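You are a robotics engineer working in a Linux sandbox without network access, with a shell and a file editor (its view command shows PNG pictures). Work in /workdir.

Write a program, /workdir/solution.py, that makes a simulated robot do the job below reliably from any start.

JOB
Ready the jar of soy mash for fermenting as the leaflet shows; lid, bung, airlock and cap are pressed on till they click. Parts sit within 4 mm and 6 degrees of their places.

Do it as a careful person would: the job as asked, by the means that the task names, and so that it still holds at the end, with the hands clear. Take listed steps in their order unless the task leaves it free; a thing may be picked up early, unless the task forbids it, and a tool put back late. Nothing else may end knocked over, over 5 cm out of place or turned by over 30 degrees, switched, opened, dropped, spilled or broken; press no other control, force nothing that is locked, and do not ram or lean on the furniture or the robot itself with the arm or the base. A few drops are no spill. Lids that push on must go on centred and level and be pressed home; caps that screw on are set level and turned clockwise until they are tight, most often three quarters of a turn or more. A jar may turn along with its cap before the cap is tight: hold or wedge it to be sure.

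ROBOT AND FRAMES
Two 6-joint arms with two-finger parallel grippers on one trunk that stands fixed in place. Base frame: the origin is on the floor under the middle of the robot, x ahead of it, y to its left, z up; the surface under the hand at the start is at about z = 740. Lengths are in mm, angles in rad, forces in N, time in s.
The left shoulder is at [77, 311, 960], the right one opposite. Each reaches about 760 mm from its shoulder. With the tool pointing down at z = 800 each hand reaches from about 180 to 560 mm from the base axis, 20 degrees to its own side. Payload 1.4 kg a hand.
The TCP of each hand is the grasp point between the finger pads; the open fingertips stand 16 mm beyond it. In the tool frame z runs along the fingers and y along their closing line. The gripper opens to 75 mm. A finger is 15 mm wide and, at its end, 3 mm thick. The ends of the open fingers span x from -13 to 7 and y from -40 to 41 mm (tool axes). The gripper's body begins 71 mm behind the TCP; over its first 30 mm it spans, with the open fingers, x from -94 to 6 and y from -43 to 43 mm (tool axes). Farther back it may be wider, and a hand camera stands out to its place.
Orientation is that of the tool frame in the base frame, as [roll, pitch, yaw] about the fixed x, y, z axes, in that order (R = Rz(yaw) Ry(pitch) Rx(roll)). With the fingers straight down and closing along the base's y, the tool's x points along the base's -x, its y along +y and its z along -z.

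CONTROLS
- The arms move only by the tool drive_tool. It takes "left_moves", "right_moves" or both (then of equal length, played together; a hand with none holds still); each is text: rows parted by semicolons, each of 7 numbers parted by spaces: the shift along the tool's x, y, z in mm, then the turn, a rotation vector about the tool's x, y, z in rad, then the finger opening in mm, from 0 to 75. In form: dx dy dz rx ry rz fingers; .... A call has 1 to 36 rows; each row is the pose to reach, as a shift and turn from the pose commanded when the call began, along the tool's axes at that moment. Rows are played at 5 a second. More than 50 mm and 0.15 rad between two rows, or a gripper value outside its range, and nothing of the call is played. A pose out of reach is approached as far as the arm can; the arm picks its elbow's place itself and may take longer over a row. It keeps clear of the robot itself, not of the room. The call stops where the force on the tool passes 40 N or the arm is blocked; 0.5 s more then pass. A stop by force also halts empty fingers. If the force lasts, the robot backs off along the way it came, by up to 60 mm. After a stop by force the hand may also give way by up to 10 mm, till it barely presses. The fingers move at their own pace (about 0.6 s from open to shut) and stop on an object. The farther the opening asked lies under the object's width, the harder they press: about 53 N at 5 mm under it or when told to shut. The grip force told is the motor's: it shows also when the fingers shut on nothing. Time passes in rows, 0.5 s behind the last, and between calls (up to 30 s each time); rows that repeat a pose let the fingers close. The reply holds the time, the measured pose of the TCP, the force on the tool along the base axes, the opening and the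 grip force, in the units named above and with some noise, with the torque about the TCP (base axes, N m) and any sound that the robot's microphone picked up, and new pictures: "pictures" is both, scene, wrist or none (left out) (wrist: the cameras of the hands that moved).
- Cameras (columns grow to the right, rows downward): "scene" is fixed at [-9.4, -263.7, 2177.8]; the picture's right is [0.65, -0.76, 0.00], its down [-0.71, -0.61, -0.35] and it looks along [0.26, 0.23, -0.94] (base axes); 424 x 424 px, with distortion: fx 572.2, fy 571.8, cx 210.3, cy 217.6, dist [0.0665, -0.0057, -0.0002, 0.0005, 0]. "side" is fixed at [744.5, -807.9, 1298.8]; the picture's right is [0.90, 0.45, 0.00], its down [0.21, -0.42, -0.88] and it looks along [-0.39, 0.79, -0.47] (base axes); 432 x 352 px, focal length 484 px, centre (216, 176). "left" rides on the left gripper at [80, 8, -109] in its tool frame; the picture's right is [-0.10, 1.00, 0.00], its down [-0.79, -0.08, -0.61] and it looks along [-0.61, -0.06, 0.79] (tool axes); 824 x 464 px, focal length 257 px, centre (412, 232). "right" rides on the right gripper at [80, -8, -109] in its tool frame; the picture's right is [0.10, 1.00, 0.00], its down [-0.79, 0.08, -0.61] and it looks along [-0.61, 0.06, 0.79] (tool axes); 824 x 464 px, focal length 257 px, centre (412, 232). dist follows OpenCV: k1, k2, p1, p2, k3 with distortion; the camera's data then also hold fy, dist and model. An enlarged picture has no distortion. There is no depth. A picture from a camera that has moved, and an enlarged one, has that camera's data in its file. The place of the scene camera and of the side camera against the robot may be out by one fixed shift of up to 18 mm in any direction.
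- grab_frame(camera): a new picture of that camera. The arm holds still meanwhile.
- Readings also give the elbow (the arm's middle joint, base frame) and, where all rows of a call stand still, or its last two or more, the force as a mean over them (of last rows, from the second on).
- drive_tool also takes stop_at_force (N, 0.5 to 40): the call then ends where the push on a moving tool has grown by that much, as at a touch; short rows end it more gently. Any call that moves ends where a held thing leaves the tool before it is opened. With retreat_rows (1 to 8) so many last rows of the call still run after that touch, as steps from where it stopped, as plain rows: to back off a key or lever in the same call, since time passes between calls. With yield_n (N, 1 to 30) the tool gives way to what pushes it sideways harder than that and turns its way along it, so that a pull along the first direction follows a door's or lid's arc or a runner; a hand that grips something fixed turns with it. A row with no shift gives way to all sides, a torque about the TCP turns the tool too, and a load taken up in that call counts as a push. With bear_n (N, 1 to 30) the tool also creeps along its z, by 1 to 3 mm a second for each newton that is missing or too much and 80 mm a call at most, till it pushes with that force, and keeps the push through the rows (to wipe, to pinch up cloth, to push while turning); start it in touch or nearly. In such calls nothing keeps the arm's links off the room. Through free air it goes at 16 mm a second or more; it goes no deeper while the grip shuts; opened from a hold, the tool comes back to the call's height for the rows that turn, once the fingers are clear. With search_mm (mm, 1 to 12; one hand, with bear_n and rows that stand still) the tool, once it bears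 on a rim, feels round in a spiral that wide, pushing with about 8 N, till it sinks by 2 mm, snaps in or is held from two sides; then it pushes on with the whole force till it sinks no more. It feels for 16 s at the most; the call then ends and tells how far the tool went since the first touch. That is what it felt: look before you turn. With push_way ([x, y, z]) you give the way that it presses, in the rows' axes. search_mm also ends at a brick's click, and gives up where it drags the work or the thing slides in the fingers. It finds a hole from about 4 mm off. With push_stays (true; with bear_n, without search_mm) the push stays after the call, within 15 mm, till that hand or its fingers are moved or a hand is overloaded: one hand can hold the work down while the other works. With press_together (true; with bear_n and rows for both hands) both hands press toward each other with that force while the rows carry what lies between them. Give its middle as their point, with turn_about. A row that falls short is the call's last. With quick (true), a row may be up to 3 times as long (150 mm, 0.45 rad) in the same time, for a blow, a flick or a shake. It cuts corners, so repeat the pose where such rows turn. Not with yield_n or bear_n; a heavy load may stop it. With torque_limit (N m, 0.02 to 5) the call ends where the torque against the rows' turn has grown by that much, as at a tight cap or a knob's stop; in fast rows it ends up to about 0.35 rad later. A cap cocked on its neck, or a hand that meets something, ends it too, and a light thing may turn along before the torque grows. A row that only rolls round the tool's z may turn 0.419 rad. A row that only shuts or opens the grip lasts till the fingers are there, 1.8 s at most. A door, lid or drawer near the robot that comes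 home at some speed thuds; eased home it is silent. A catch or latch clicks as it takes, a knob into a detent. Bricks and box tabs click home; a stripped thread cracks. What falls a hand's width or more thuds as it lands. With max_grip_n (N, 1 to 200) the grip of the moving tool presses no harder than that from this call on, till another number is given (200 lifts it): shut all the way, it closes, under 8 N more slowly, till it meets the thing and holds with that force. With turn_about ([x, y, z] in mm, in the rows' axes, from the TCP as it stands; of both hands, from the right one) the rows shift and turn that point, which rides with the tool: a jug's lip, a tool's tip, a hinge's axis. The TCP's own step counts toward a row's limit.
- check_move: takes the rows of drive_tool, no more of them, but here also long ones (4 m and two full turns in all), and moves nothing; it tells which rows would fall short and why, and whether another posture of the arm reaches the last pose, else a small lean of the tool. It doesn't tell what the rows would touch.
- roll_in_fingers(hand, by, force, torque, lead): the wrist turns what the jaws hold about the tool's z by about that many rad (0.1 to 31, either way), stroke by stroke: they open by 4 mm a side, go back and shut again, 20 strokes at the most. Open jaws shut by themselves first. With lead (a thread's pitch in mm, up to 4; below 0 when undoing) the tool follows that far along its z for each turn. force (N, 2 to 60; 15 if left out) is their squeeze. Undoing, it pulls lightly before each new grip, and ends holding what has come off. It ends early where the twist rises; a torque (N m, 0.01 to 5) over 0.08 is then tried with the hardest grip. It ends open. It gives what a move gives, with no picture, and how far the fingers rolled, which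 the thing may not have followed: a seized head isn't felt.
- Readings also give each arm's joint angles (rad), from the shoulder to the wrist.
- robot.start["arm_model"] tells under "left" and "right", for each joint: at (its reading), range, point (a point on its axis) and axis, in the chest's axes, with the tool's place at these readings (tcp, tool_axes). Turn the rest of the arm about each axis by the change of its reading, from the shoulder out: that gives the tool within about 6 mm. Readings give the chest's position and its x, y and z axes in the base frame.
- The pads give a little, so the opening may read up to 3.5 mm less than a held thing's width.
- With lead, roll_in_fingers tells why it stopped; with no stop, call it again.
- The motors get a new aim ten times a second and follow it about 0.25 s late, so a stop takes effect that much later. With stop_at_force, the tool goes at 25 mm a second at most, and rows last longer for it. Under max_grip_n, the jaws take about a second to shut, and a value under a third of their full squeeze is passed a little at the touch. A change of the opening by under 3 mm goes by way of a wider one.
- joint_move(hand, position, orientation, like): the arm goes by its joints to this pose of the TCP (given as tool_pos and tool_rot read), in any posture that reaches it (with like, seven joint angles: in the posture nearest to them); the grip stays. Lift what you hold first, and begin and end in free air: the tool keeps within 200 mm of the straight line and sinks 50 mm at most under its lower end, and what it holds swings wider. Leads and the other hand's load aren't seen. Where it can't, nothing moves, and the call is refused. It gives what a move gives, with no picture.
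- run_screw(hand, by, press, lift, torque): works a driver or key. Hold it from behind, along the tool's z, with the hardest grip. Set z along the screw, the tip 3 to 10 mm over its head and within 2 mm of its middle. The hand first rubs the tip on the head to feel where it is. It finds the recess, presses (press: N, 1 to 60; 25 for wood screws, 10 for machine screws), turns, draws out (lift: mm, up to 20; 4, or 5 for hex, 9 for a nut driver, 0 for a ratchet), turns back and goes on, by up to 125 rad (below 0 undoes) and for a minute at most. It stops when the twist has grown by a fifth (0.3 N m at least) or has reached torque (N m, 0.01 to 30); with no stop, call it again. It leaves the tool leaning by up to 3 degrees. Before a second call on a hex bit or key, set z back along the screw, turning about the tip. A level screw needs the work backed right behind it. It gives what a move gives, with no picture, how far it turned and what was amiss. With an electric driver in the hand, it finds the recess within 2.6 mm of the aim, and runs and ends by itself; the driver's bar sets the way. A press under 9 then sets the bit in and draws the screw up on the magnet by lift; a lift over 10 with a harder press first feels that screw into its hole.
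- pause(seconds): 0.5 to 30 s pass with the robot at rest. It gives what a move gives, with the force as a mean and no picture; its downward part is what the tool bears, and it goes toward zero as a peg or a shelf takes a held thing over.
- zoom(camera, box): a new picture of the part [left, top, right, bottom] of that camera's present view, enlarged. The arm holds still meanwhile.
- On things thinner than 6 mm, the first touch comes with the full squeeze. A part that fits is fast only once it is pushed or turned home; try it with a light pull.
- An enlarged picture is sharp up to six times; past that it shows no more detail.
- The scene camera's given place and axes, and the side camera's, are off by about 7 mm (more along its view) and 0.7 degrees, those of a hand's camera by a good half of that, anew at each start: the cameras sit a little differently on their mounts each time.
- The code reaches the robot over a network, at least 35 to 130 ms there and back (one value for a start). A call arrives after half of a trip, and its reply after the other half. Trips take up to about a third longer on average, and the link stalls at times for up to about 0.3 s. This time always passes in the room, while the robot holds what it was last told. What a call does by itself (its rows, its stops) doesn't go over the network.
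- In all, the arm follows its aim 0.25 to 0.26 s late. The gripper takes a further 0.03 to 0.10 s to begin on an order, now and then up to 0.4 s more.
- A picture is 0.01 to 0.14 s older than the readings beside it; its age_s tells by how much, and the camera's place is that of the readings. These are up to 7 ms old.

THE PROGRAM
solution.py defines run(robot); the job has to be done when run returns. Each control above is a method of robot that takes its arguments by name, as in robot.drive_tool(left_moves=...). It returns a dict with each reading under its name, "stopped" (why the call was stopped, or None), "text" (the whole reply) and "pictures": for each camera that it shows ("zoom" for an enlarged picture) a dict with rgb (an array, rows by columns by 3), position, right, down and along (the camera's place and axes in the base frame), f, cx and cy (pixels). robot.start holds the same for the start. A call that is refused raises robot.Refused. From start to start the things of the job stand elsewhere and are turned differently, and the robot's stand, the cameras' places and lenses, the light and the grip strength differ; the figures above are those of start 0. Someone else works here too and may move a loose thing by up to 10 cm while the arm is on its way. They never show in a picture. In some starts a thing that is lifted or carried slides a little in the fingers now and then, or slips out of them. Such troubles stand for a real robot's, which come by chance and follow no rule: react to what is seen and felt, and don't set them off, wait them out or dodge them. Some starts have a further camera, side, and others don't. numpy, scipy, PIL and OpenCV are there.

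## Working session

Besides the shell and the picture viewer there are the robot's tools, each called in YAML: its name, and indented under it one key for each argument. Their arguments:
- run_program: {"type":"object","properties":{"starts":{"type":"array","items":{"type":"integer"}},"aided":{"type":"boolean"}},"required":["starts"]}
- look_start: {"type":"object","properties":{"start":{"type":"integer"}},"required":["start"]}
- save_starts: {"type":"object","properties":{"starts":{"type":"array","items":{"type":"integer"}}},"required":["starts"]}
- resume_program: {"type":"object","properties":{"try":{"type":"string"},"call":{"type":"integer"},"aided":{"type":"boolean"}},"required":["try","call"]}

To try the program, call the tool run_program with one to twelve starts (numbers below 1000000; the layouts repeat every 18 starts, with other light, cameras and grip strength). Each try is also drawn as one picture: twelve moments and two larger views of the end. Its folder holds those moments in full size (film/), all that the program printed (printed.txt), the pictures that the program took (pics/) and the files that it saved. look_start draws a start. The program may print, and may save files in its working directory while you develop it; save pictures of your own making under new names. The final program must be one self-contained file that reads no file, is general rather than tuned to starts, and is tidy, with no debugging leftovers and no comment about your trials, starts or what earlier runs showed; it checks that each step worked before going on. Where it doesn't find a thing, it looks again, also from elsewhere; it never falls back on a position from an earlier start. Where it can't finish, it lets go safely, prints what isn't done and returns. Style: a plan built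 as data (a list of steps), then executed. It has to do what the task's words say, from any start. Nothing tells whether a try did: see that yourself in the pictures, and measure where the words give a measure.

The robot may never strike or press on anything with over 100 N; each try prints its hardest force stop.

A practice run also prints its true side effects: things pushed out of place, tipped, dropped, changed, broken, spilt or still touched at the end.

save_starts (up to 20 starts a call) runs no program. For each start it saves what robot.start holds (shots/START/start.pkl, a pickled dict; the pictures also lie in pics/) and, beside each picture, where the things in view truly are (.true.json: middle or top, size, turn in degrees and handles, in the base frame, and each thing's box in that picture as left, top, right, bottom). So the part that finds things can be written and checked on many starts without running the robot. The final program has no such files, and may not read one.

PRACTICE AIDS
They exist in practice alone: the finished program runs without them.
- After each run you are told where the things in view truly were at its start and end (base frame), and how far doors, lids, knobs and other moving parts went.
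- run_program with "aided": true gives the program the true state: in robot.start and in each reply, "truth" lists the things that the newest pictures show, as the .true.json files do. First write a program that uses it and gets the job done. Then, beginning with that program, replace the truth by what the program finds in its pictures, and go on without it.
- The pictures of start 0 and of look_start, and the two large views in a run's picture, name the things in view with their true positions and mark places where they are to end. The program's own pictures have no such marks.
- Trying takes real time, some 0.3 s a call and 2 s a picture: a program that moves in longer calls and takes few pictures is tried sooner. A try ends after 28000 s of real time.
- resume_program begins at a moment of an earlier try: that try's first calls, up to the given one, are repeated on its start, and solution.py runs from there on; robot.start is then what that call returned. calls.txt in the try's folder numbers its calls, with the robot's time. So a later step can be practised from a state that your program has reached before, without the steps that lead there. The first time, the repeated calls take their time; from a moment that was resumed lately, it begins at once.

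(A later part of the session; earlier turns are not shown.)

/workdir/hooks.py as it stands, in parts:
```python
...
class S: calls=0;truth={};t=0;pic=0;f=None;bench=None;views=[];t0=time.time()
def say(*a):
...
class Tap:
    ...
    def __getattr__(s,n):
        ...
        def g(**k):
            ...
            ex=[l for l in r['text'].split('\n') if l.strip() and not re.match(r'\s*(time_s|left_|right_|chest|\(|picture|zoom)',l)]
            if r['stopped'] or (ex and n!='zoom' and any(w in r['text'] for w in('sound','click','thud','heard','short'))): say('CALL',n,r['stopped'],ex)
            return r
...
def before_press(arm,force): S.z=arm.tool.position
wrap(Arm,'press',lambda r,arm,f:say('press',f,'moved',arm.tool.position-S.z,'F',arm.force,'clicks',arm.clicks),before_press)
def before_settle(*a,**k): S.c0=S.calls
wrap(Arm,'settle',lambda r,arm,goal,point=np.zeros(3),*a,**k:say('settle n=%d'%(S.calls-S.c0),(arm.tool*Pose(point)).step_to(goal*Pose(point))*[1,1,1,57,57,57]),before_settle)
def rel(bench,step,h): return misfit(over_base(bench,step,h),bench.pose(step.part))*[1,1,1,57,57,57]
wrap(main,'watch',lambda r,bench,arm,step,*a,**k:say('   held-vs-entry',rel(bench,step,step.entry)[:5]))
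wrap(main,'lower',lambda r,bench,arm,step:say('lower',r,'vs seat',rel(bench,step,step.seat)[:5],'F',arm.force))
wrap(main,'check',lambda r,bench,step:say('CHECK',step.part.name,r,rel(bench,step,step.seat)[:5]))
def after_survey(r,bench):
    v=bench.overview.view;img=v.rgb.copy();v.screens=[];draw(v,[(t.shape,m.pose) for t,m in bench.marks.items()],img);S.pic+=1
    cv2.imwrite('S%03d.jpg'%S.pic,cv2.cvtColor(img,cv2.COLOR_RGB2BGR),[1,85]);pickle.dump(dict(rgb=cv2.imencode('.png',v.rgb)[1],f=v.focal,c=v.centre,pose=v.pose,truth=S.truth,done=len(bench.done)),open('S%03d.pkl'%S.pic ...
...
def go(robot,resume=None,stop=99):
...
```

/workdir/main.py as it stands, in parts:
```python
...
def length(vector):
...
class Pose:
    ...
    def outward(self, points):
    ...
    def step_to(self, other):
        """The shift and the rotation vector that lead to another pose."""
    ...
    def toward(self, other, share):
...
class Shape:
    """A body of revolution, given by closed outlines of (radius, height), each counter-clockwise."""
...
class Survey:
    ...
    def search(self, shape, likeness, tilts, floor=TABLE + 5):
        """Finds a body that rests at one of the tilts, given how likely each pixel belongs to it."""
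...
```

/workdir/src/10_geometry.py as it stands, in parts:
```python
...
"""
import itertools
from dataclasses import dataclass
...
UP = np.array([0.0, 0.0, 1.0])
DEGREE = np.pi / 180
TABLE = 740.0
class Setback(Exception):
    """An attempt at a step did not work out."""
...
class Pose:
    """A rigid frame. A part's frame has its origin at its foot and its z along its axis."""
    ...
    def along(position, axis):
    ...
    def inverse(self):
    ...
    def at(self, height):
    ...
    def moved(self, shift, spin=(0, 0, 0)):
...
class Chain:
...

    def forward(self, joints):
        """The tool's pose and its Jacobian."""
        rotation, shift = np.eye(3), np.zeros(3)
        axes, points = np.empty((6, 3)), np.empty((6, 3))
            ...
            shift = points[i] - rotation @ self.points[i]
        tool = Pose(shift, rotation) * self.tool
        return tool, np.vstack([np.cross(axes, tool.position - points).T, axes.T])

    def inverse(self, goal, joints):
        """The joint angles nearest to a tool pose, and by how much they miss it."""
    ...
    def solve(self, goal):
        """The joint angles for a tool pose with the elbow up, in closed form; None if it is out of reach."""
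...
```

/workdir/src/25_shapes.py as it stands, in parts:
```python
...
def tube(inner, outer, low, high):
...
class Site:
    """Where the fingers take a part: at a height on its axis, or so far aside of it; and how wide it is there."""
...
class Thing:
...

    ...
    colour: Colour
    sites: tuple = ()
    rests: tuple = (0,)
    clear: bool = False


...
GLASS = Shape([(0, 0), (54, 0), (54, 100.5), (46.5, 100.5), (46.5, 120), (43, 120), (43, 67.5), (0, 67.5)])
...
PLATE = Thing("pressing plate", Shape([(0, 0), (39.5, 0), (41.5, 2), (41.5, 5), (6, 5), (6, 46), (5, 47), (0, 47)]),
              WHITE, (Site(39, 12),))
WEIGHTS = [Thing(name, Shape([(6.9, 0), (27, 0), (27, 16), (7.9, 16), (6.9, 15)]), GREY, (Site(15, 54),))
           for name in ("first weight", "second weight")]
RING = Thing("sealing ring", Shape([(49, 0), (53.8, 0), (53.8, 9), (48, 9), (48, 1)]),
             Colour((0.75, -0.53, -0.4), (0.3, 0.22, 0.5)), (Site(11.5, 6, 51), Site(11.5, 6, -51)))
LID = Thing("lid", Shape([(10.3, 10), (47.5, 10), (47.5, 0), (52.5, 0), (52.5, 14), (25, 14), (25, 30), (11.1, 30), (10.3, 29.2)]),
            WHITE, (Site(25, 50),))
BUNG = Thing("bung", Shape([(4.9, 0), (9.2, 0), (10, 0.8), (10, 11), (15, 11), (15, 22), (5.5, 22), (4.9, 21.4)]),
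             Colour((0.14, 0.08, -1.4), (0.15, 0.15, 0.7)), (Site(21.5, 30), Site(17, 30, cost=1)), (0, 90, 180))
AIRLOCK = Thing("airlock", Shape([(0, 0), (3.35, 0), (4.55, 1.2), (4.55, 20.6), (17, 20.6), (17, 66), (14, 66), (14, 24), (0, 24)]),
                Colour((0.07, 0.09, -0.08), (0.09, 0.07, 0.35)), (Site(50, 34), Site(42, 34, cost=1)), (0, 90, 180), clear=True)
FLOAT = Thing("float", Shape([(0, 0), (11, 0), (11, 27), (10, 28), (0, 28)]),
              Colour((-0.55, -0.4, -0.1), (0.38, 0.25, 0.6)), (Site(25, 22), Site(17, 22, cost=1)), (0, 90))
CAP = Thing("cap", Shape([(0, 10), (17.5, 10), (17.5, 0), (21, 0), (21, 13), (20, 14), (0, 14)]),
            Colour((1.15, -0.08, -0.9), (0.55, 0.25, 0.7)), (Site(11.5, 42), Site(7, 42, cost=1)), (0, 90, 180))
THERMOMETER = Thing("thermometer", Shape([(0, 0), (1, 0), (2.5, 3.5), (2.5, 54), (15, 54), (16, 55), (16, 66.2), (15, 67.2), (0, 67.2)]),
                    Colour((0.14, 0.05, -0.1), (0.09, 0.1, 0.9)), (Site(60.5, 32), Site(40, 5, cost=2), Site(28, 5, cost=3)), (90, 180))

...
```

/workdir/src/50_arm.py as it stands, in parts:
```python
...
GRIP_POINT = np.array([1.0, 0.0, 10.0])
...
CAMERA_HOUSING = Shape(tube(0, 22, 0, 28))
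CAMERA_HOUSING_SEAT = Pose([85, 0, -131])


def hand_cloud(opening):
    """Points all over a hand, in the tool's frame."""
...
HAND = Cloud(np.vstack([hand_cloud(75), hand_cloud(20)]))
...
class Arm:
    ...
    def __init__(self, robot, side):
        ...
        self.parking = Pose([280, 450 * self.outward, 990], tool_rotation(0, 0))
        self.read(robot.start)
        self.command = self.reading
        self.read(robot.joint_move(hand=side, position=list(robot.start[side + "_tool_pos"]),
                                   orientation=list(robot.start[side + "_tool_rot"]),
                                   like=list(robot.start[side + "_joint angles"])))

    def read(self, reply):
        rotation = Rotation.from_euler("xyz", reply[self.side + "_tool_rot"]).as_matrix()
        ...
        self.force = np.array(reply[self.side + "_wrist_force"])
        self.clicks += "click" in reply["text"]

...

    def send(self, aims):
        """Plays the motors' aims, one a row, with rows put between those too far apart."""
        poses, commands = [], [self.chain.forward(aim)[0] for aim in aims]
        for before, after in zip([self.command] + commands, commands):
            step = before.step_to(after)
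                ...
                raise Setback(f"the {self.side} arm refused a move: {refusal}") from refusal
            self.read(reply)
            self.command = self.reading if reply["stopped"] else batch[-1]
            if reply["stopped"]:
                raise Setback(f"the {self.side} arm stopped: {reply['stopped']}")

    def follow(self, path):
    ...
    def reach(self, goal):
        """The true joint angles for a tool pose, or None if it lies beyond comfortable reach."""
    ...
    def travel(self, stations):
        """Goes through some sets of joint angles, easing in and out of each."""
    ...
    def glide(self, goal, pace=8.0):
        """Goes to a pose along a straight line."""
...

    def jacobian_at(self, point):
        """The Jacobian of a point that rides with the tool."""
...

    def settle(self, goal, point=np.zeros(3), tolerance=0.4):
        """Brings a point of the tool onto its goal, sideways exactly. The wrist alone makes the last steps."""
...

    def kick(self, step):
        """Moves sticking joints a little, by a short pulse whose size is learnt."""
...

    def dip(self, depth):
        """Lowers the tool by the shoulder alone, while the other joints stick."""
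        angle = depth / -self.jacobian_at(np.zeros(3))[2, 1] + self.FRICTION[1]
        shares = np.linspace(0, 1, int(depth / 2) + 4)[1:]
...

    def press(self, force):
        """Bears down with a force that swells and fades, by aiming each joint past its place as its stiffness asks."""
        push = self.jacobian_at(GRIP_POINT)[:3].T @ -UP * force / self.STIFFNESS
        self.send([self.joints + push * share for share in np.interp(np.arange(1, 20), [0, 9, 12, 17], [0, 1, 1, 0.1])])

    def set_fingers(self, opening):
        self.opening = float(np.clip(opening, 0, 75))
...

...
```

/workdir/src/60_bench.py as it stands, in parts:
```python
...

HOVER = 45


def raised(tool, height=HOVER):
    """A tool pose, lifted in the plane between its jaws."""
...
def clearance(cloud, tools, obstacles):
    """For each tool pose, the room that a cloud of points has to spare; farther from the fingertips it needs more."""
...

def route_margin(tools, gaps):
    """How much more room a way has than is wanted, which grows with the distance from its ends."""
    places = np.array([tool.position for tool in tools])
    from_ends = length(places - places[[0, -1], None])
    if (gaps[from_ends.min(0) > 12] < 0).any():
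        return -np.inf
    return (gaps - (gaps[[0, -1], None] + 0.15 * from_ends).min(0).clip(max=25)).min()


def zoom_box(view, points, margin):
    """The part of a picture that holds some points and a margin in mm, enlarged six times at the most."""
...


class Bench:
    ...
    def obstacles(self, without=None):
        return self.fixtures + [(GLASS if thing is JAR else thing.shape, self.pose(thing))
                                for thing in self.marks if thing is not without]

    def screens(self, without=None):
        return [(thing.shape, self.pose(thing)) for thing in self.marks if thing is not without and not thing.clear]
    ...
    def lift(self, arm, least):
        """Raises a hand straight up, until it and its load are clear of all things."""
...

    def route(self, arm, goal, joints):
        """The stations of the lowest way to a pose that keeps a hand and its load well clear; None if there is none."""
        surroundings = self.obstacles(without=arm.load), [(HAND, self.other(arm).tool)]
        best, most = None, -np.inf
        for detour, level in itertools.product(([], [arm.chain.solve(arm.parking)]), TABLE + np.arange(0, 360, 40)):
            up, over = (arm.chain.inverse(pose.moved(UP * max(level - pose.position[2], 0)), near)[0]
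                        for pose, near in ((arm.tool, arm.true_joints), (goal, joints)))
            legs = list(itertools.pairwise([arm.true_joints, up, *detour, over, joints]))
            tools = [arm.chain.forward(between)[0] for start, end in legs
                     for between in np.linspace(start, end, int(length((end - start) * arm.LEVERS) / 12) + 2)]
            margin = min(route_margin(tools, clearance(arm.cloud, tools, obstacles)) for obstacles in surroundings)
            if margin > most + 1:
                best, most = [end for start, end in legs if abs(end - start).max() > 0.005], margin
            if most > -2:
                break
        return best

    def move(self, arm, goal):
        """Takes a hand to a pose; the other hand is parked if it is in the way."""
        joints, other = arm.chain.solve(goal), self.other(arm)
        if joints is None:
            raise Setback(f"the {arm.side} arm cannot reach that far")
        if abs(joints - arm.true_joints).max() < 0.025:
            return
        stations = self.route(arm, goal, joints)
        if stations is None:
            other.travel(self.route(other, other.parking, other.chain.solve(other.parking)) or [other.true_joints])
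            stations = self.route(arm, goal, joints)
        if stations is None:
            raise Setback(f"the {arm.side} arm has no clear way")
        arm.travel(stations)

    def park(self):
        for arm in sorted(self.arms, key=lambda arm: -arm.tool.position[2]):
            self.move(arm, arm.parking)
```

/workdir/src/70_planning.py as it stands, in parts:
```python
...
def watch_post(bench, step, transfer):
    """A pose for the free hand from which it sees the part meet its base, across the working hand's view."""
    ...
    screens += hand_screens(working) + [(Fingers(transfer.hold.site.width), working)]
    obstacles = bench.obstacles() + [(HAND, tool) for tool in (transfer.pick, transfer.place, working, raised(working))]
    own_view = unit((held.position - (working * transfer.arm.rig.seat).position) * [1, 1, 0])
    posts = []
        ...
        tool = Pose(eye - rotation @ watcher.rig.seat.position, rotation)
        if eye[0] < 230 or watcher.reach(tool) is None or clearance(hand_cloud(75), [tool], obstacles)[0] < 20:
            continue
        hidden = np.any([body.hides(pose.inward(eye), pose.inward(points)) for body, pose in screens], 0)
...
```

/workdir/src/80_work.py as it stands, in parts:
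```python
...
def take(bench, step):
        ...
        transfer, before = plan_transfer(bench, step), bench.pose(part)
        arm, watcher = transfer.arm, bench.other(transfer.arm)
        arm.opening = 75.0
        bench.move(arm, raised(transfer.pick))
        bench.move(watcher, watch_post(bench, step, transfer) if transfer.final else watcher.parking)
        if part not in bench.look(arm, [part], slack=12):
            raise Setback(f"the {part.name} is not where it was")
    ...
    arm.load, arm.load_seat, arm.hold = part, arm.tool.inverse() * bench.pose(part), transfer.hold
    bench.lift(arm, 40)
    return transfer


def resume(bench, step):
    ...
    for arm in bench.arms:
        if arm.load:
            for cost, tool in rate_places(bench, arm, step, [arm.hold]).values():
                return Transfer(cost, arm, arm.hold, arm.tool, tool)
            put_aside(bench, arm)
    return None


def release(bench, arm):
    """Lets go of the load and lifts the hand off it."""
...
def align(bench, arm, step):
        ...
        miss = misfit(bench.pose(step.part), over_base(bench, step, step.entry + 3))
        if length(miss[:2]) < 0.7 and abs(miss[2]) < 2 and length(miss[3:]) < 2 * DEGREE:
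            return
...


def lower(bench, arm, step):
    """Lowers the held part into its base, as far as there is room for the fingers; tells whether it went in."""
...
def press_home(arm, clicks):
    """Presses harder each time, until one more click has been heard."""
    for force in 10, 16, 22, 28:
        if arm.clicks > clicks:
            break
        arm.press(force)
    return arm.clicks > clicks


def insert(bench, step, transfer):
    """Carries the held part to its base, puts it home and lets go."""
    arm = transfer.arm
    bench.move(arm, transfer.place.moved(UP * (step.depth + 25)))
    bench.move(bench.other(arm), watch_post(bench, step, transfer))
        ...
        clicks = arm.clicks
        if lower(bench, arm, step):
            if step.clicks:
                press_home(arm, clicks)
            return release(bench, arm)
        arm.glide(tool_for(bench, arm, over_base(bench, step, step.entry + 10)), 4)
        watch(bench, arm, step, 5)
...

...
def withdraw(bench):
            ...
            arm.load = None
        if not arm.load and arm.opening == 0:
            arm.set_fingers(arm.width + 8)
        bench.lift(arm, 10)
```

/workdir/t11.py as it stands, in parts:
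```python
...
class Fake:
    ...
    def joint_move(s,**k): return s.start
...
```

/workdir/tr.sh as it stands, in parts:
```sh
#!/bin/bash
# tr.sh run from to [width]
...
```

```bash
cd /workdir; cat >> t14.py <<'E'
print('++++')
res=[]
for jl,cmd,goal,text in D['out'][-45:]:
    m=re.search(r'would meet (the other arm|the robot.s body); short by ([\d.]+) mm and ([\d.]+)',text)
    if m:
        s=cmd.step_to(goal);share=1-float(m[2])/length(s[:3]);p=cmd.toward(goal,share)
    else: p=goal
    c=p.outward(hand_cloud(75));k=c[:,0].argmin()
    d=length((c-[60,-300,0])[:,:2]);d[c[:,2]>1020]=999
    d2=length(c[:,:2]);
    res.append((bool(m),round(d.min()),c[d.argmin()].round(),round(d2.min()),c[d2.argmin()].round(),c[k].round()))
for r in sorted(res,key=lambda r:(r[0],r[1])): print(*r)
E
python3 t14.py | sed -n '/++++/,$p'; grep -n -i "meet\|short" runs/023_*/trace.txt | cut -c1-330 | head -5
```

```text
++++
False 66 [ 126. -310.  915.] 303 [ 170. -251.  981.] [ 100. -298. 1089.]
False 75 [ 116. -250. 1015.] 213 [ 160. -140.  982.] [ 116. -250. 1015.]
False 90 [  52. -210. 1007.] 149 [   1. -149. 1184.] [  -1. -229. 1184.]
False 109 [  85. -194.  999.] 150 [  59. -138. 1174.] [  59. -138. 1174.]
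False 109 [ 169. -299.  918.] 291 [ 166. -239. 1093.] [ 166. -239. 1093.]
False 116 [ 135. -212.  995.] 117 [  63.  -99. 1173.] [  34. -155.  999.]
False 118 [ 177. -284. 1006.] 198 [ 104. -169. 1065.] [  88. -206. 1065.]
False 127 [ 171. -238. 1017.] 163 [  59. -152. 1063.] [  56. -192. 1063.]
False 129 [ 188. -321. 1003.] 251 [ 134. -212. 1059.] [ 118. -248. 1059.]
False 140 [ 176. -221. 1017.] 229 [ 163. -161. 1215.] [ 159. -220. 1039.]
False 143 [ 199. -335.  979.] 315 [ 256. -183.  966.] [ 199. -335.  979.]
False 154 [ 212. -321. 1016.] 270 [ 168. -211. 1126.] [ 147. -245. 1126.]
False 158 [ 209. -247. 1006.] 251 [ 230. -101.  955.] [ 209. -247. 1006.]
False 165 [ 101. -140. 1002.] 136 [  93.  -99. 1028.] [  90. -139. 1028.]
False 172 [ 171. -169.  957.] 183 [ 145. -111. 1131.] [ 144. -140.  957.]
False 174 [ 175. -170.  962.] 215 [199. -80. 996.] [ 175. -170.  962.]
False 177 [ 178. -168. 1008.] 206 [ 157. -133. 1034.] [ 157. -133. 1034.]
False 222 [ 179. -112. 1016.] 183 [ 169.  -71. 1041.] [ 166. -111. 1041.]
False 225 [ 141.  -91. 1011.] 102 [  83.  -60. 1208.] [  83.  -60. 1208.]
False 227 [ 214. -133. 1019.] 236 [ 210. -108. 1042.] [ 199. -148. 1217.]
False 270 [ 193.  -66. 1011.] 162 [ 153.  -56. 1209.] [ 153.  -56. 1209.]
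False 274 [229. -85. 991.] 241 [237. -45. 991.] [229. -85. 991.]
False 280 [ 91. -22. 912.] 32 [  32.    1. 1087.] [  32.    1. 1087.]
False 281 [ 178.  -44. 1008.] 150 [ 150.  -16. 1008.] [ 150.  -16. 1008.]
False 306 [ 276.  -84. 1020.] 151 [ 145.  -40. 1075.] [ 145.  -40. 1075.]
False 308 [ 37.   8. 918.] 24 [  16.   19. 1093.] [  -3.   54. 1093.]
False 315 [247. -47. 966.] 177 [ 173.   40. 1012.] [ 173.   40. 1012.]
False 315 [259. -55. 969.] 190 [ 188.   30. 1147.] [ 188.   30. 1147.]
False 318 [ 297.  -88. 1020.] 300 [ 284.  -97. 1109.] [ 243. -185. 1091.]
False 326 [177.   4. 977.] 121 [ 114.   41. 1093.] [ 114.   41. 1093.]
False 326 [156.  12. 913.] 144 [ 141.   28. 1088.] [ 129.   66. 1088.]
False 332 [268. -41. 985.] 271 [268. -41. 985.] [268. -41. 985.]
False 347 [117.  43. 980.] 125 [117.  43. 980.] [108.  82. 980.]
False 364 [249.  11. 944.] 177 [ 157.   82. 1119.] [ 157.   82. 1119.]
False 370 [265.   8. 941.] 221 [195. 105. 990.] [195. 105. 990.]
False 380 [155.  68. 970.] 145 [ 108.   96. 1096.] [ 87. 121. 922.]
True 23 [  78. -313. 1011.] 268 [ 134. -232. 1031.] [  35. -322. 1191.]
True 38 [  98. -300. 1007.] 312 [ 137. -280. 1202.] [  88. -340. 1033.]
True 40 [ 100. -308. 1018.] 324 [ 100. -308. 1018.] [  99. -348. 1018.]
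True 40 [ 100. -301. 1012.] 278 [ 180. -212.  984.] [ 100. -301. 1012.]
True 49 [ 108. -290. 1005.] 271 [ 145. -229. 1176.] [ 108. -250. 1005.]
True 52 [ 107. -279.  998.] 279 [ 169. -222. 1059.] [ 100. -283. 1025.]
True 60 [ 120. -299.  970.] 310 [ 193. -243. 1005.] [ 120. -299.  970.]
True 123 [ 176. -258. 1001.] 253 [ 153. -201.  992.] [  81. -278. 1056.]
True 217 [ 145. -100.  907.] 45 [ 44. -10. 900.] [  43.  -31. 1075.]
runs/023_start110/trace.txt:89:[135 288] CALL drive_tool None ['left hand out of reach, approached as far as the arm can: row 36 (row 36: the arm would meet the other arm; short by 5.0 mm and 0.017 rad)', "left joints allow a turn about the tool's z of: [1.222, 0.0]"]
runs/023_start110/trace.txt:90:[136 289] CALL drive_tool None ['left hand out of reach, approached as far as the arm can: row 1 (row 1: the arm would meet the other arm; short by 9.0 mm and 0.0 rad)', "left joints allow a turn about the tool's z of: [1.222, 0.0]"]
runs/023_start110/trace.txt:96:[139 297] CALL drive_tool None ['left hand out of reach, approached as far as the arm can: row 6 (row 6: the arm would meet the other arm; short by 5.0 mm and 0.0 rad)', "left joints allow a turn about the tool's z of: [1.222, 0.0]"]
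runs/023_start110/trace.txt:97:[142 302] CALL drive_tool None ['left hand out of reach, approached as far as the arm can: row 1 (row 1: the arm would meet the other arm; short by 10.0 mm and 0.017 rad)', "left joints allow a turn about the tool's z of: [1.047, 0.0]"]
runs/023_start110/trace.txt:98:[143 303] CALL drive_tool None ['left hand out of reach, approached as far as the arm can: row 1 (row 1: the arm would meet the other arm; short by 16.0 mm and 0.035 rad)', "left joints allow a turn about the tool's z of: [1.047, 0.0]"]
```

```bash
cd /workdir; ls runs | tail -12; ./tr.sh 023_start119 1 2 120 | head -40; ./tr.sh 023_start119 4 5 150 | head -42
```

```text
020_start114
020_start115
020_start120
020_start125
021_start110
022_start110
022_start111
023_start110
023_start111
023_start116
023_start119
024_start0
[57 139] === STEP 1 first weight real 287 cpu 56
[57 139] plan first weight left final c1.9 h15 ph36 [467. 286. 774.] az-5 p36 -> [566.  48. 863.] az-36 p36
[60 155] look L017 l  weight q0.87 d[ 0.1 -0.1 -0. ]
[63 161] settle n=1 [ 0.3  0.2  1.   0.1 -0.1 -0.1]
[64 162] fingers 0 -> 53.0 tool [466.7 285.3 773.1] F [ 0.7  0.8 -1.2]
[68 175] look L018 l g plate q0.90 d[ 0.2 -0.1 -0.1];  weight q0.89 d[ 1.9 -2.8 -3.2]; jar q0.77; airlock q0.83; sleeve 
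[69 175] look L019 r g plate q0.74 d[ 0.2  0.2 -0. ];  weight q0.83 d[-0.7  0.9  0.5]; jar q0.70;  weight q0.89
[69 175]    held-vs-entry [-2.5  0.2 18.8  1.2  0.9]
[87 204] settle n=16 [ 1.8 -2.   3.  -0.5  0.4 -0.3]
[88 204] look L020 l g plate q0.88 d[-0.2 -0.2  0. ];  weight q0.84 d[ 1.6  1.2 -0.2]; airlock q0.90; sleeve q0.58; cap 
[89 204] look L021 r g plate q0.72 d[ 0.2 -0.  -0. ];  weight q0.76 d[-0.6  0.6  0.5];  weight q0.88
[89 204]    held-vs-entry [-0.8  4.   0.3  0.7 -0.2]
[93 211] settle n=3 [ 0.1 -0.3 -0.1  0.5 -0.2  0.1]
[94 211] look L022 l g plate q0.87 d[ 0.1  0.2 -0. ];  weight q0.88 d[-0.1 -1.4 -0. ]; jar q0.72; airlock q0.92; sleeve 
[95 211] look L023 r g plate q0.73 d[ 0.1  0.  -0. ];  weight q0.75 d[-0.3  0.3  0.3];  weight q0.88
[95 211]    held-vs-entry [-0.7 -0.9  3.4 -0.5 -0.1]
[111 234] settle n=16 [ 2.1 -1.   2.1 -0.3 -0.6  0.1]
[112 234] look L024 l g plate q0.89 d[-0.  -0.  -0.1];  weight q0.85 d[ 0.6 -0.1  0.3]; jar q0.71; airlock q0.90; sleeve
[113 234] look L025 r g plate q0.75 d[-0.  0. -0.];  weight q0.82 d[ 0.1 -0.1 -0.1];  weight q0.88
[113 234]    held-vs-entry [-1.4  0.8  1.1  0.3  0.7]
[129 256] settle n=16 [ 1.8 -1.4  1.7  0.  -0.1 -0.3]
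[130 256] look L026 l g plate q0.89 d[-0.  0.  0.];  weight q0.86 d[ 0.1 -0.  -0. ]; airlock q0.88; sleeve q0.72; cap q0
[131 256] look L027 r g plate q0.70 d[ 0. -0. -0.];  weight q0.78 d[-0.2  0.1 -0. ];  weight q0.88
[131 256]    held-vs-entry [-1.9  1.4  1.3  0.2  0.3]
[147 278] settle n=16 [ 1.8  0.3  0.5  0.   0.  -0. ]
[148 278] look L028 l g plate q0.86 d[-0.1 -0.1 -0. ];  weight q0.89 d[0.9 1.1 0. ]; jar q0.74; airlock q0.88; sleeve q0
[149 278] look L029 r g plate q0.83 d[ 0.1 -0.  -0. ];  weight q0.79 d[-0.4  0.2  0.1];  weight q0.89
[149 278]    held-vs-entry [-1.3  1.2  2.6 -0.2 -0. ]
[165 301] settle n=16 [-0.   0.4  1.3  0.7  0.5  0.3]
[166 301] look L030 l g plate q0.89 d[-0.  0. -0.];  weight q0.89 d[ 0.  -0.4 -0.2]; jar q0.75; airlock q0.91; sleeve q0
[167 301] look L031 r g plate q0.82 d[ 0. -0. -0.];  weight q0.78 d[-0.3  0.2  0.1];  weight q0.88
[167 301]    held-vs-entry [-0.3 -0.6  1.6 -0.7 -0.5]
[169 308] lower True vs seat [-3.2  2.5 22.3  0.6  1. ] F [-0.5  0.7 -0.5]
[170 309] fingers 61 -> 60.7 tool [562.   50.3 858.4] F [-1.3 -0.5  0.1]
[172 311] look L032 l g plate q0.76 d[-1.   0.4 -0.7];  weight q0.78 d[-0.8  0.4 -1. ]; jar q0.69; sleeve q0.76
[173 311] look L033 r g plate q0.77 d[-1.8  2.8  0.2];  weight q0.77 d[-1.3  1.   1.5]
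[173 311] CHECK first weight True [ 0.6 -1.8  0.9 -0.4 -0.1]
[173 311] === STEP 2 second weight real 657 cpu 85
[247 460] === STEP 4 lid real 960 cpu 132
[247 460] plan lid right final c1.5 h25 ph42 [ 478. -216.  783.] az8 p42 -> [567.  40. 882.] az36 p42
[250 476] look L054 r lid q0.86 d[-0.  -0.1  0. ]; airlock q0.73; sleeve q0.91; gh post q0.96; cap q0.90; ow post q0.91
[253 483] settle n=1 [ 0.2 -0.2  0.9  0.1  0.3  0. ]
[254 485] fingers 0 -> 48.4 tool [ 478.3 -216.   782. ] F [-0.6 -0.3 -0.5]
[257 496] look L055 r jar q0.72 d[-0. -0. -0.]; lid q0.88 d[0.9 0.8 0.2]; ng ring q0.68
[258 496] look L056 l jar q0.74 d[ 0.4 -0.4  0. ]; lid q0.87 d[-0.4 -0.4  0.2]; ng ring q0.79; mometer q0.73;  weight q0.58; gh post q0.84; bung q0.90
[258 496]    held-vs-entry [-1.8 -3.8 19.9 -0.9  1.4]
[274 525] settle n=15 [-0.1 -0.2  0.  -0.9  0.2 -0.1]
[275 525] look L057 r jar q0.67 d[-0.1  0.  -0. ]; lid q0.87 d[-0.3  0.4 -1. ]
[276 525] look L058 l jar q0.71 d[ 0.4 -0.6 -0.2]; lid q0.86 d[-0.2 -0.5 -0.6]; ng ring q0.63; mometer q0.76; gh post q0.90; bung q0.87; float q0.78; 
[276 525]    held-vs-entry [-0.7  0.4  1.6  0.5 -0.4]
[280 533] settle n=4 [-0.2  0.   0.4 -0.7  0.6  0.2]
[281 533] look L059 r jar q0.68 d[-0.  -0.1 -0.1]; lid q0.88 d[0.1 0.6 0.1]
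[282 533] look L060 l jar q0.68 d[ 0.3 -0.3 -0. ]; lid q0.83 d[-0.9 -0.8 -0.2]; ng ring q0.63; mometer q0.73; gh post q0.89; bung q0.87; float q0.78; 
[282 533]    held-vs-entry [-0.8  0.1  2.7  0.6 -0.6]
[298 557] settle n=16 [ 0.3  0.5  1.9 -0.   0.7  0.2]
[299 557] look L061 r jar q0.69 d[-0.2  0.3  0.1]; lid q0.89 d[ 1.3 -0.5 -0. ]
[300 557] look L062 l jar q0.71 d[ 0.  -0.  -0.1]; lid q0.87 d[-0.2 -0.2 -0.2]; ng ring q0.64; mometer q0.75; gh post q0.89; bung q0.89; float q0.81; 
[300 557]    held-vs-entry [ 1.  -1.4  0.9  0.2 -0.6]
[316 582] settle n=16 [ 1.9  0.7  2.2 -0.2 -0.2 -0.2]
[317 582] look L063 r jar q0.67 d[-0. -0. -0.]; lid q0.87 d[-0.1  0.9 -0. ]
[318 582] look L064 l jar q0.71 d[ 0. -0. -0.]; lid q0.87 d[-0.5 -0.4  0.1]; ng ring q0.63; mometer q0.76; gh post q0.90; bung q0.87; float q0.84; ow 
[318 582]    held-vs-entry [-2.5 -0.1  0.9  0.1  0.3]
[322 590] settle n=4 [ 0.1 -0.2 -0.1 -0.3  0.5  0.3]
[323 590] look L065 r jar q0.67 d[-0.2  0.3  0.1]; lid q0.88 d[ 0.6  0.6 -0.1]; ng ring q0.67
[324 590] look L066 l jar q0.72 d[0. 0. 0.]; lid q0.83 d[-0.6 -0.4  0.2]; ng ring q0.65; mometer q0.75; gh post q0.89; bung q0.89; float q0.81; ow pos
[324 590]    held-vs-entry [ 0.2  0.2  3.1  0.5 -0.7]
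[326 598] lower True vs seat [-0.1 -0.1  1.4 -0.   0. ] F [0.1 0.3 0.9]
[327 602] press 10 moved [-0.8  0.2 -0.6] F [-2.5 -1.4  1.7] clicks 0
[328 607] CALL drive_tool None ["right joints allow a turn about the tool's z of: [2.094, -1.92]", 'heard: snap']
[328 607] press 16 moved [-0.3 -0.1 -1.1] F [3.7 2.5 3.2] clicks 0
[329 611] press 22 moved [-0.2 -0.1 -0.3] F [3.4 2.3 3.4] clicks 0
[330 614] CALL drive_tool stopped in row 12 (right hand): the arm was blocked; the commanded pose is now the measured one ["right joints allow a turn 
[330 614] SETBACK the right arm stopped: stopped in row 12 (right hand): the arm was blocked; the commanded pose is now the measured one
[332 616] fingers 0 -> 48.3 tool [566.2  39.8 880.3] F [-5.4 -2.8  1.3]
[335 632] CALL drive_tool None ["right joints allow a turn about the tool's z of: [2.793, -1.396]", 'heard: thud', 'stops so far: 1']
[347 633] SETBACK the jar is not to be seen
[349 639] fingers 0 -> 48.5 tool [ 300.7 -452.2  973.1] F [ -4.3   0.8 -14. ]
[363 644] SETBACK the jar is not to be seen
[365 650] fingers 0 -> 48.4 tool [ 303.4 -453.6  972.8] F [ -1.1   0.1 -12.4]
[379 655] SETBACK the jar is not to be seen
```

```bash
cd /workdir; python3 - <<'E'
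import re
def sub(f,a,b,n=1):
    s=open(f).read();assert s.count(a)>=1,(f,a);open(f,'w').write(s.replace(a,b) if n==0 else s.replace(a,b,n))
g='src/10_geometry.py'
sub(g,'''    def forward(self, joints):
        """The tool's pose and its Jacobian."""
        rotation''','''    def lay_out(self, joints):
        """The tool's pose, and each joint's axis with a point on it."""
        rotation''')
sub(g,'''        tool = Pose(shift, rotation) * self.tool
        return tool, np.vstack([np.cross(axes, tool.position - points).T, axes.T])
''','''        return Pose(shift, rotation) * self.tool, axes, points

    def forward(self, joints, point=np.zeros(3)):
        """The tool's pose, and the Jacobian of a point that rides with it."""
        tool, axes, points = self.lay_out(joints)
        return tool, np.vstack([np.cross(axes, tool.outward(point) - points).T, axes.T])

    def links(self, joints):
        """Points along the arm, from the shoulder to the hand."""
        points = self.lay_out(joints)[2][[1, 2, 3, 5]]
        return np.linspace(points[:-1], points[1:], 9).reshape(-1, 3)
''')
s='src/25_shapes.py'
sub(s,'''    sites: tuple = ()
''','''    weight: float = 0.0
    sites: tuple = ()
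''')
sub(s,"WHITE, (Site(39, 12),))","WHITE, 0.36, (Site(39, 12),))")
sub(s,"GREY, (Site(15, 54),))","GREY, 0.77, (Site(15, 54),))")
sub(s,"(0.3, 0.22, 0.5)), (Site","(0.3, 0.22, 0.5)), 0.2, (Site")
sub(s,"WHITE, (Site(25, 50),))","WHITE, 0.85, (Site(25, 50),))")
sub(s,"(0.15, 0.15, 0.7)), (Site","(0.15, 0.15, 0.7)), 0.1, (Site")
sub(s,"(0.09, 0.07, 0.35)), (Site","(0.09, 0.07, 0.35)), 0.18, (Site")
sub(s,"(0.38, 0.25, 0.6)), (Site","(0.38, 0.25, 0.6)), 0.05, (Site")
sub(s,"(0.55, 0.25, 0.7)), (Site","(0.55, 0.25, 0.7)), 0.1, (Site")
sub(s,"(0.09, 0.1, 0.9)), (Site","(0.09, 0.1, 0.9)), 0.25, (Site")
a='src/50_arm.py'
sub(a,'''CAMERA_HOUSING_SEAT = Pose([85, 0, -131])
''','''CAMERA_HOUSING_SEAT = Pose([85, 0, -131])
TRUNK = [(Shape(tube(0, 55, 0, 270)), Pose([x, y, TABLE])) for x, y in ((60, 300), (0, 0), (60, -300))]
ARM_THICKNESS = 112
''')
sub(a,'''        self.read(robot.start)
        self.command = self.reading
        self.read(robot.joint_move(hand=side, position=list(robot.start[side + "_tool_pos"]),
                                   orientation=list(robot.start[side + "_tool_rot"]),
                                   like=list(robot.start[side + "_joint angles"])))

''','''        self.anchor(robot.start)

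    def anchor(self, reply):
        """Commands the very pose that a reply tells, so that the rows to come have a known origin."""
        self.read(reply)
        self.command = self.reading
        position, orientation, like = (list(reply[f"{self.side}_{name}"]) for name in ("tool_pos", "tool_rot", "joint angles"))
        with contextlib.suppress(self.robot.Refused):
            self.read(self.robot.joint_move(hand=self.side, position=position, orientation=orientation, like=like))

''')
sub('src/10_geometry.py','import itertools','import contextlib\nimport itertools')
sub(a,'''        self.clicks += "click" in reply["text"]''','''        self.clicks += "snap" in reply["text"] or "click" in reply["text"]''')
sub(a,'''    def send(self, aims):
        """Plays the motors' aims, one a row, with rows put between those too far apart."""
        poses, commands = [], [self.chain.forward(aim)[0] for aim in aims]
''','''    def elbow_room(self, joints, links):
        """The room that the arm would have at some joint angles, beside the links of the other."""
        return length(self.chain.links(joints)[:, None] - links).min() - ARM_THICKNESS

    def bearing(self, joints, point, force):
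        """By how much the soft joints must be aimed past their places to lift a point of the tool with a force."""
        return self.chain.forward(joints, point)[1][2] * force / self.STIFFNESS

    def send(self, aims):
        """Plays the motors' aims, one a row, with the load's weight made up for and long steps divided."""
        if self.load:
            aims = [aim + self.bearing(aim, self.load_seat.at(self.load.shape.middle), self.load.weight) for aim in aims]
        poses, commands = [], [self.chain.forward(aim)[0] for aim in aims]
''')
sub(a,'''            self.read(reply)
            self.command = self.reading if reply["stopped"] else batch[-1]
            if reply["stopped"]:
                raise Setback(f"the {self.side} arm stopped: {reply['stopped']}")
''','''            if reply["stopped"] or "out of reach" in reply["text"]:
                self.anchor(reply)
                raise Setback(f"the {self.side} arm did not get there ({reply['stopped'] or 'out of reach'})")
            self.read(reply)
            self.command = batch[-1]
''')
s0=open(a).read();i=s0.index('    def jacobian_at');j=s0.index('    def kick')
s0=s0[:i]+'''    def settle(self, goal, point, tolerance=0.4):
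        """Brings a point of the tool onto its goal, sideways exactly. The wrist alone makes the last steps."""
        for _ in range(12):
            tool, jacobian = self.chain.forward(self.true_joints, point)
            miss, step = (tool * Pose(point)).step_to(goal * Pose(point)), np.zeros(6)
            if length(miss[:2]) > 4 or length(miss[3:5]) > 1.8 * DEGREE:
                step = np.linalg.solve(jacobian, miss)
            elif length(miss[:2]) > tolerance or not -3 < miss[2] < 1.5:
                step[[1, 3, 4]] = np.linalg.lstsq(jacobian[:3, [1, 3, 4]], miss[:3], rcond=0.05)[0]
                step *= abs(step) * length(jacobian[:3].T) > [0, 1.5, 0, 0.6 * tolerance, 0.6 * tolerance, 0]
            if not step.any():
                return
            self.kick(step)

'''+s0[j:]
open(a,'w').write(s0)
sub(a,"depth / -self.jacobian_at(np.zeros(3))[2, 1]","depth / -self.chain.forward(self.true_joints)[1][2, 1]")
sub(a,'''        """Bears down with a force that swells and fades, by aiming each joint past its place as its stiffness asks."""
        push = self.jacobian_at(GRIP_POINT)[:3].T @ -UP * force / self.STIFFNESS
''','''        """Bears straight down with a force that swells and fades."""
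        push = self.bearing(self.true_joints, GRIP_POINT, -force)
''')
sub(a,'''    def set_fingers(''','''    def comes_loose(self):
        """Lifts the load a little, which is a light pull if it is fast, and tells whether it came along."""
        start = self.tool
        self.glide(start.moved(16 * UP), 4)
        return self.tool.position[2] > start.position[2] + 6

    def set_fingers(''')
b='src/60_bench.py'
s0=open(b).read();i=s0.index('def route_margin');j=s0.index('def zoom_box')
s0=s0[:i]+'''def route_margin(tools, gaps):
    """How much more room a way has than is wanted, which grows with the distance from its ends."""
    places = np.array([tool.position for tool in tools])
    from_ends = length(places - places[[0, -1], None])
    wanted = gaps[[0, -1], None] + 0.15 * from_ends
    touches = (gaps < np.minimum(wanted[0], 0)) & (from_ends.min(0) > 12)
    return (gaps - wanted.min(0).clip(max=25)).min() + TOUCHING * touches.any()


'''+s0[j:]
i=s0.index('    def route(')
s0=s0[:i]+'''    def route(self, arm, goal, joints):
        """The margin and the stations of the lowest way to a pose that keeps an arm and its load well clear."""
        other, cloud = self.other(arm), arm.cloud
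        surroundings, links = (self.obstacles(without=arm.load), [(HAND, other.tool)]), other.chain.links(other.true_joints)
        best, most = None, -np.inf
        for detour, level in itertools.product(([], [arm.chain.solve(arm.parking)]), TABLE + np.arange(0, 360, 40)):
            up, over = (arm.chain.inverse(pose.moved(UP * max(level - pose.position[2], 0)), near)[0]
                        for pose, near in ((arm.tool, arm.true_joints), (goal, joints)))
            legs = list(itertools.pairwise([arm.true_joints, up, *detour, over, joints]))
            path = np.vstack([np.linspace(start, end, int(length((end - start) * arm.LEVERS) / 12) + 2) for start, end in legs])
            tools = [arm.chain.lay_out(between)[0] for between in path]
            gaps = [clearance(cloud, tools, obstacles) for obstacles in surroundings]
            gaps.append(np.array([arm.elbow_room(between, links) for between in path]))
            margin = min(route_margin(tools, some) for some in gaps)
            if margin > most + 1:
                best, most = [end for start, end in legs if abs(end - start).max() > 0.005], margin
            if most > -2:
                break
        return most, best

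    def move(self, arm, goal, make_way=True):
        """Takes a hand to a pose; the other hand is parked if it is in the way."""
        joints = arm.chain.solve(goal)
        if joints is None:
            raise Setback(f"the {arm.side} arm cannot reach that far")
        if abs(joints - arm.true_joints).max() < 0.025:
            return
        margin, stations = self.route(arm, goal, joints)
        if margin < TOUCHING / 2 and make_way:
            self.move(self.other(arm), self.other(arm).parking, make_way=False)
            margin, stations = self.route(arm, goal, joints)
        if margin < TOUCHING / 2 and goal is not arm.parking:
            raise Setback(f"the {arm.side} arm has no clear way")
        arm.travel(stations)

    def park(self):
        for arm in sorted(self.arms, key=lambda arm: -arm.tool.position[2]):
            self.move(arm, arm.parking)
'''
s0=s0.replace("HOVER = 45\n","HOVER = 45\nTOUCHING = -1000  # added to the margin of a way that would touch something\n")
s0=s0.replace('''        return self.fixtures + [(GLASS''','''        return TRUNK + self.fixtures + [(GLASS''').replace('''                                for thing in self.marks if thing is not without]

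    def screens''','''                                        for thing in self.marks if thing is not without]

    def screens''')
open(b,'w').write(s0)
p='src/70_planning.py'
sub(p,'''    obstacles = bench.obstacles() + [(HAND, tool) for tool in (transfer.pick, transfer.place, working, raised(working))]
''','''    passed = transfer.place, working, transfer.arm.tool, raised(working)
    obstacles = bench.obstacles() + [(HAND, tool) for tool in passed]
    links = np.vstack([transfer.arm.chain.links(transfer.arm.chain.inverse(tool, transfer.arm.true_joints)[0]) for tool in passed])
''')
sub(p,'''        if eye[0] < 230 or watcher.reach(tool) is None or clearance(hand_cloud(75), [tool], obstacles)[0] < 20:
''','''        joints = watcher.reach(tool)
        if joints is None or min(clearance(hand_cloud(75), [tool], obstacles)[0], watcher.elbow_room(joints, links)) < 20:
''')
w='src/80_work.py'
sub(w,'''        arm, watcher = transfer.arm, bench.other(transfer.arm)
''','''        arm = transfer.arm
''')
sub(w,'''        bench.move(watcher, watch_post(bench, step, transfer) if transfer.final else watcher.parking)
''','')
sub(w,'''    bench.lift(arm, 40)
    return transfer
''','''    lift_load(bench, arm)
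    return transfer


def lift_load(bench, arm):
    """Lifts the load clear of all things; one that does not come along is let go."""
    part = arm.load
    if not arm.comes_loose():
        release(bench, arm)
        raise Setback(f"the {part.name} is stuck")
    bench.lift(arm, 25)
''')
sub(w,"abs(miss[2]) < 2 and length(miss[3:]) < 2 * DEGREE","-4 < miss[2] < 2.2 and length(miss[3:]) < 2.5 * DEGREE")
sub(w,'''    for force in 10, 16, 22, 28:
        if arm.clicks > clicks:
            break
        arm.press(force)
''','''    for force in 10, 15, 20, 24:
        if arm.clicks == clicks:
            with contextlib.suppress(Setback):
                arm.press(force)
''')
sub(w,'''        if lower(bench, arm, step):
            if step.clicks:
                press_home(arm, clicks)
            return release(bench, arm)
''','''        if lower(bench, arm, step) and (not step.clicks or press_home(arm, clicks)) or not arm.comes_loose():
            return release(bench, arm)
''')
sub(w,'''        if not arm.load and arm.opening == 0:
            arm.set_fingers(arm.width + 8)
        bench.lift(arm, 10)
''','''        if arm.load:
            lift_load(bench, arm)
            continue
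        if arm.opening == 0:
            arm.set_fingers(arm.width + 8)
        bench.lift(arm, 10)
''')
h='hooks.py'
sub(h,"def before_settle(*a,**k): S.c0=S.calls","def before_settle(*a,**k): S.c0=S.calls\nKF=[]\ndef before_kick(arm,step): S.kj=arm.joints.copy();S.kk=arm.kicks.copy()\ndef after_kick(r,arm,step):\n    if not KF: KF.append(open('kicks.txt','w'))\n    print(S.calls,arm.side[0],arm.load.name[-6:].strip() if arm.load else '-',*(step*1e3).round(1),'|',*((arm.joints-S.kj)*1e3).round(1),'|',*(S.kk[(step>0).astype(int),np.arange(6)]*1e3).round(1),file=KF[0],flush=True)\nwrap(Arm,'kick',after_kick,before_kick)\nwrap(Arm,'comes_loose',lambda r,arm:say('comes_loose',r,arm.tool.position-S.z),lambda arm:before_press(arm,0))")
sub(h,"('sound','click','thud','heard','short'))): say('CALL',n,r['stopped'],ex)","('sound','click','thud','heard','short'))): say('CALL',n,r['stopped'],[e for e in ex if 'joints allow' not in e])")
E
grep -n "jacobian_at" src/*; python3 build.py; cat > solution.py <<'E'
import sys,os
os.environ['OMP_NUM_THREADS']='1'
sys.path.insert(0,'/workdir')
import hooks
def run(robot): hooks.go(robot)
E
cp solution.py dev_solution.py; cat t11.py; python3 t11.py 020_start108 2>&1 | tail -30
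```

```text
from ld import *
import main
class Fake:
    def __init__(s,st): s.start=st
    def joint_move(s,**k): return s.start
def fake_send(self,aims,**o):
    self.joints=aims[-1].copy();self.rows=getattr(self,'rows',0)+len(aims)
Arm.send=fake_send
def desc(arm,t):
    z=t.axis;return 'az%4.0f p%3.0f q%s'%(np.arctan2(z[1],z[0])/DEGREE,np.arccos(-z[2])/DEGREE,arm.chain.solve(t).round(1))
for run in sys.argv[1:]:
  d=log(run);main.take_overview=lambda r,rig:View(d['over'],rig)
  B=Bench(Fake(d['start']));t0=time.time();B.survey();print(run,'survey %.0fs'%(time.time()-t0),[t.name for t in B.SEARCH_ORDER+[SLEEVE] if t not in B.marks])
  for step in PLAN:
    for k in range(3):
      t0=time.time()
      try:
        T=plan_transfer(B,step);t1=time.time();W=watch_post(B,step,T) if T.final else B.other(T.arm).parking;t2=time.time()
        B.move(B.other(T.arm),W);T.arm.opening=75;B.move(T.arm,raised(T.pick));T.arm.load=step.part;T.arm.load_seat=T.pick.inverse()*B.marks[step.part].pose;T.arm.width=T.hold.site.width
        B.move(T.arm,T.place.moved(UP*(step.entry+25-step.seat-step.slide)));T.arm.load=None
      except Setback as e: print(step.part.name,e);T.arm.load=None;B.marks[step.part]=Landmark(over_base(B,step,step.seat));break
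      print('%-8s'%step.part.name[-8:],T.arm.side[0],'F' if T.final else 's','c%.1f h%.0f/%.0f ph%4.0f'%(T.cost,T.hold.site.height,T.hold.site.aside,T.hold.pitch/DEGREE),desc(T.arm,T.pick),'|',desc(T.arm,T.place)[:12],'W',W.position.round(),desc(B.other(T.arm),W)[:12],'%.1f %.1f %.1f'%(t1-t0,t2-t1,time.time()-t2))
      if T.final: B.marks[step.part]=Landmark(over_base(B,step,step.seat));break
      B.marks[step.part]=Landmark(T.place*T.arm.load_seat)
Traceback (most recent call last):
  File "/workdir/t11.py", line 13, in <module>
    B=Bench(Fake(d['start']));t0=time.time();B.survey();print(run,'survey %.0fs'%(time.time()-t0),[t.name for t in B.SEARCH_ORDER+[SLEEVE] if t not in B.marks])
  File "/workdir/main.py", line 1198, in __init__
    self.arms = [Arm(robot, side) for side in ("left", "right")]
                 ~~~^^^^^^^^^^^^^
  File "/workdir/main.py", line 999, in __init__
    self.anchor(robot.start)
    ~~~~~~~~~~~^^^^^^^^^^^^^
  File "/workdir/main.py", line 1006, in anchor
    with contextlib.suppress(self.robot.Refused):
                             ^^^^^^^^^^^^^^^^^^
AttributeError: 'Fake' object has no attribute 'Refused'
```

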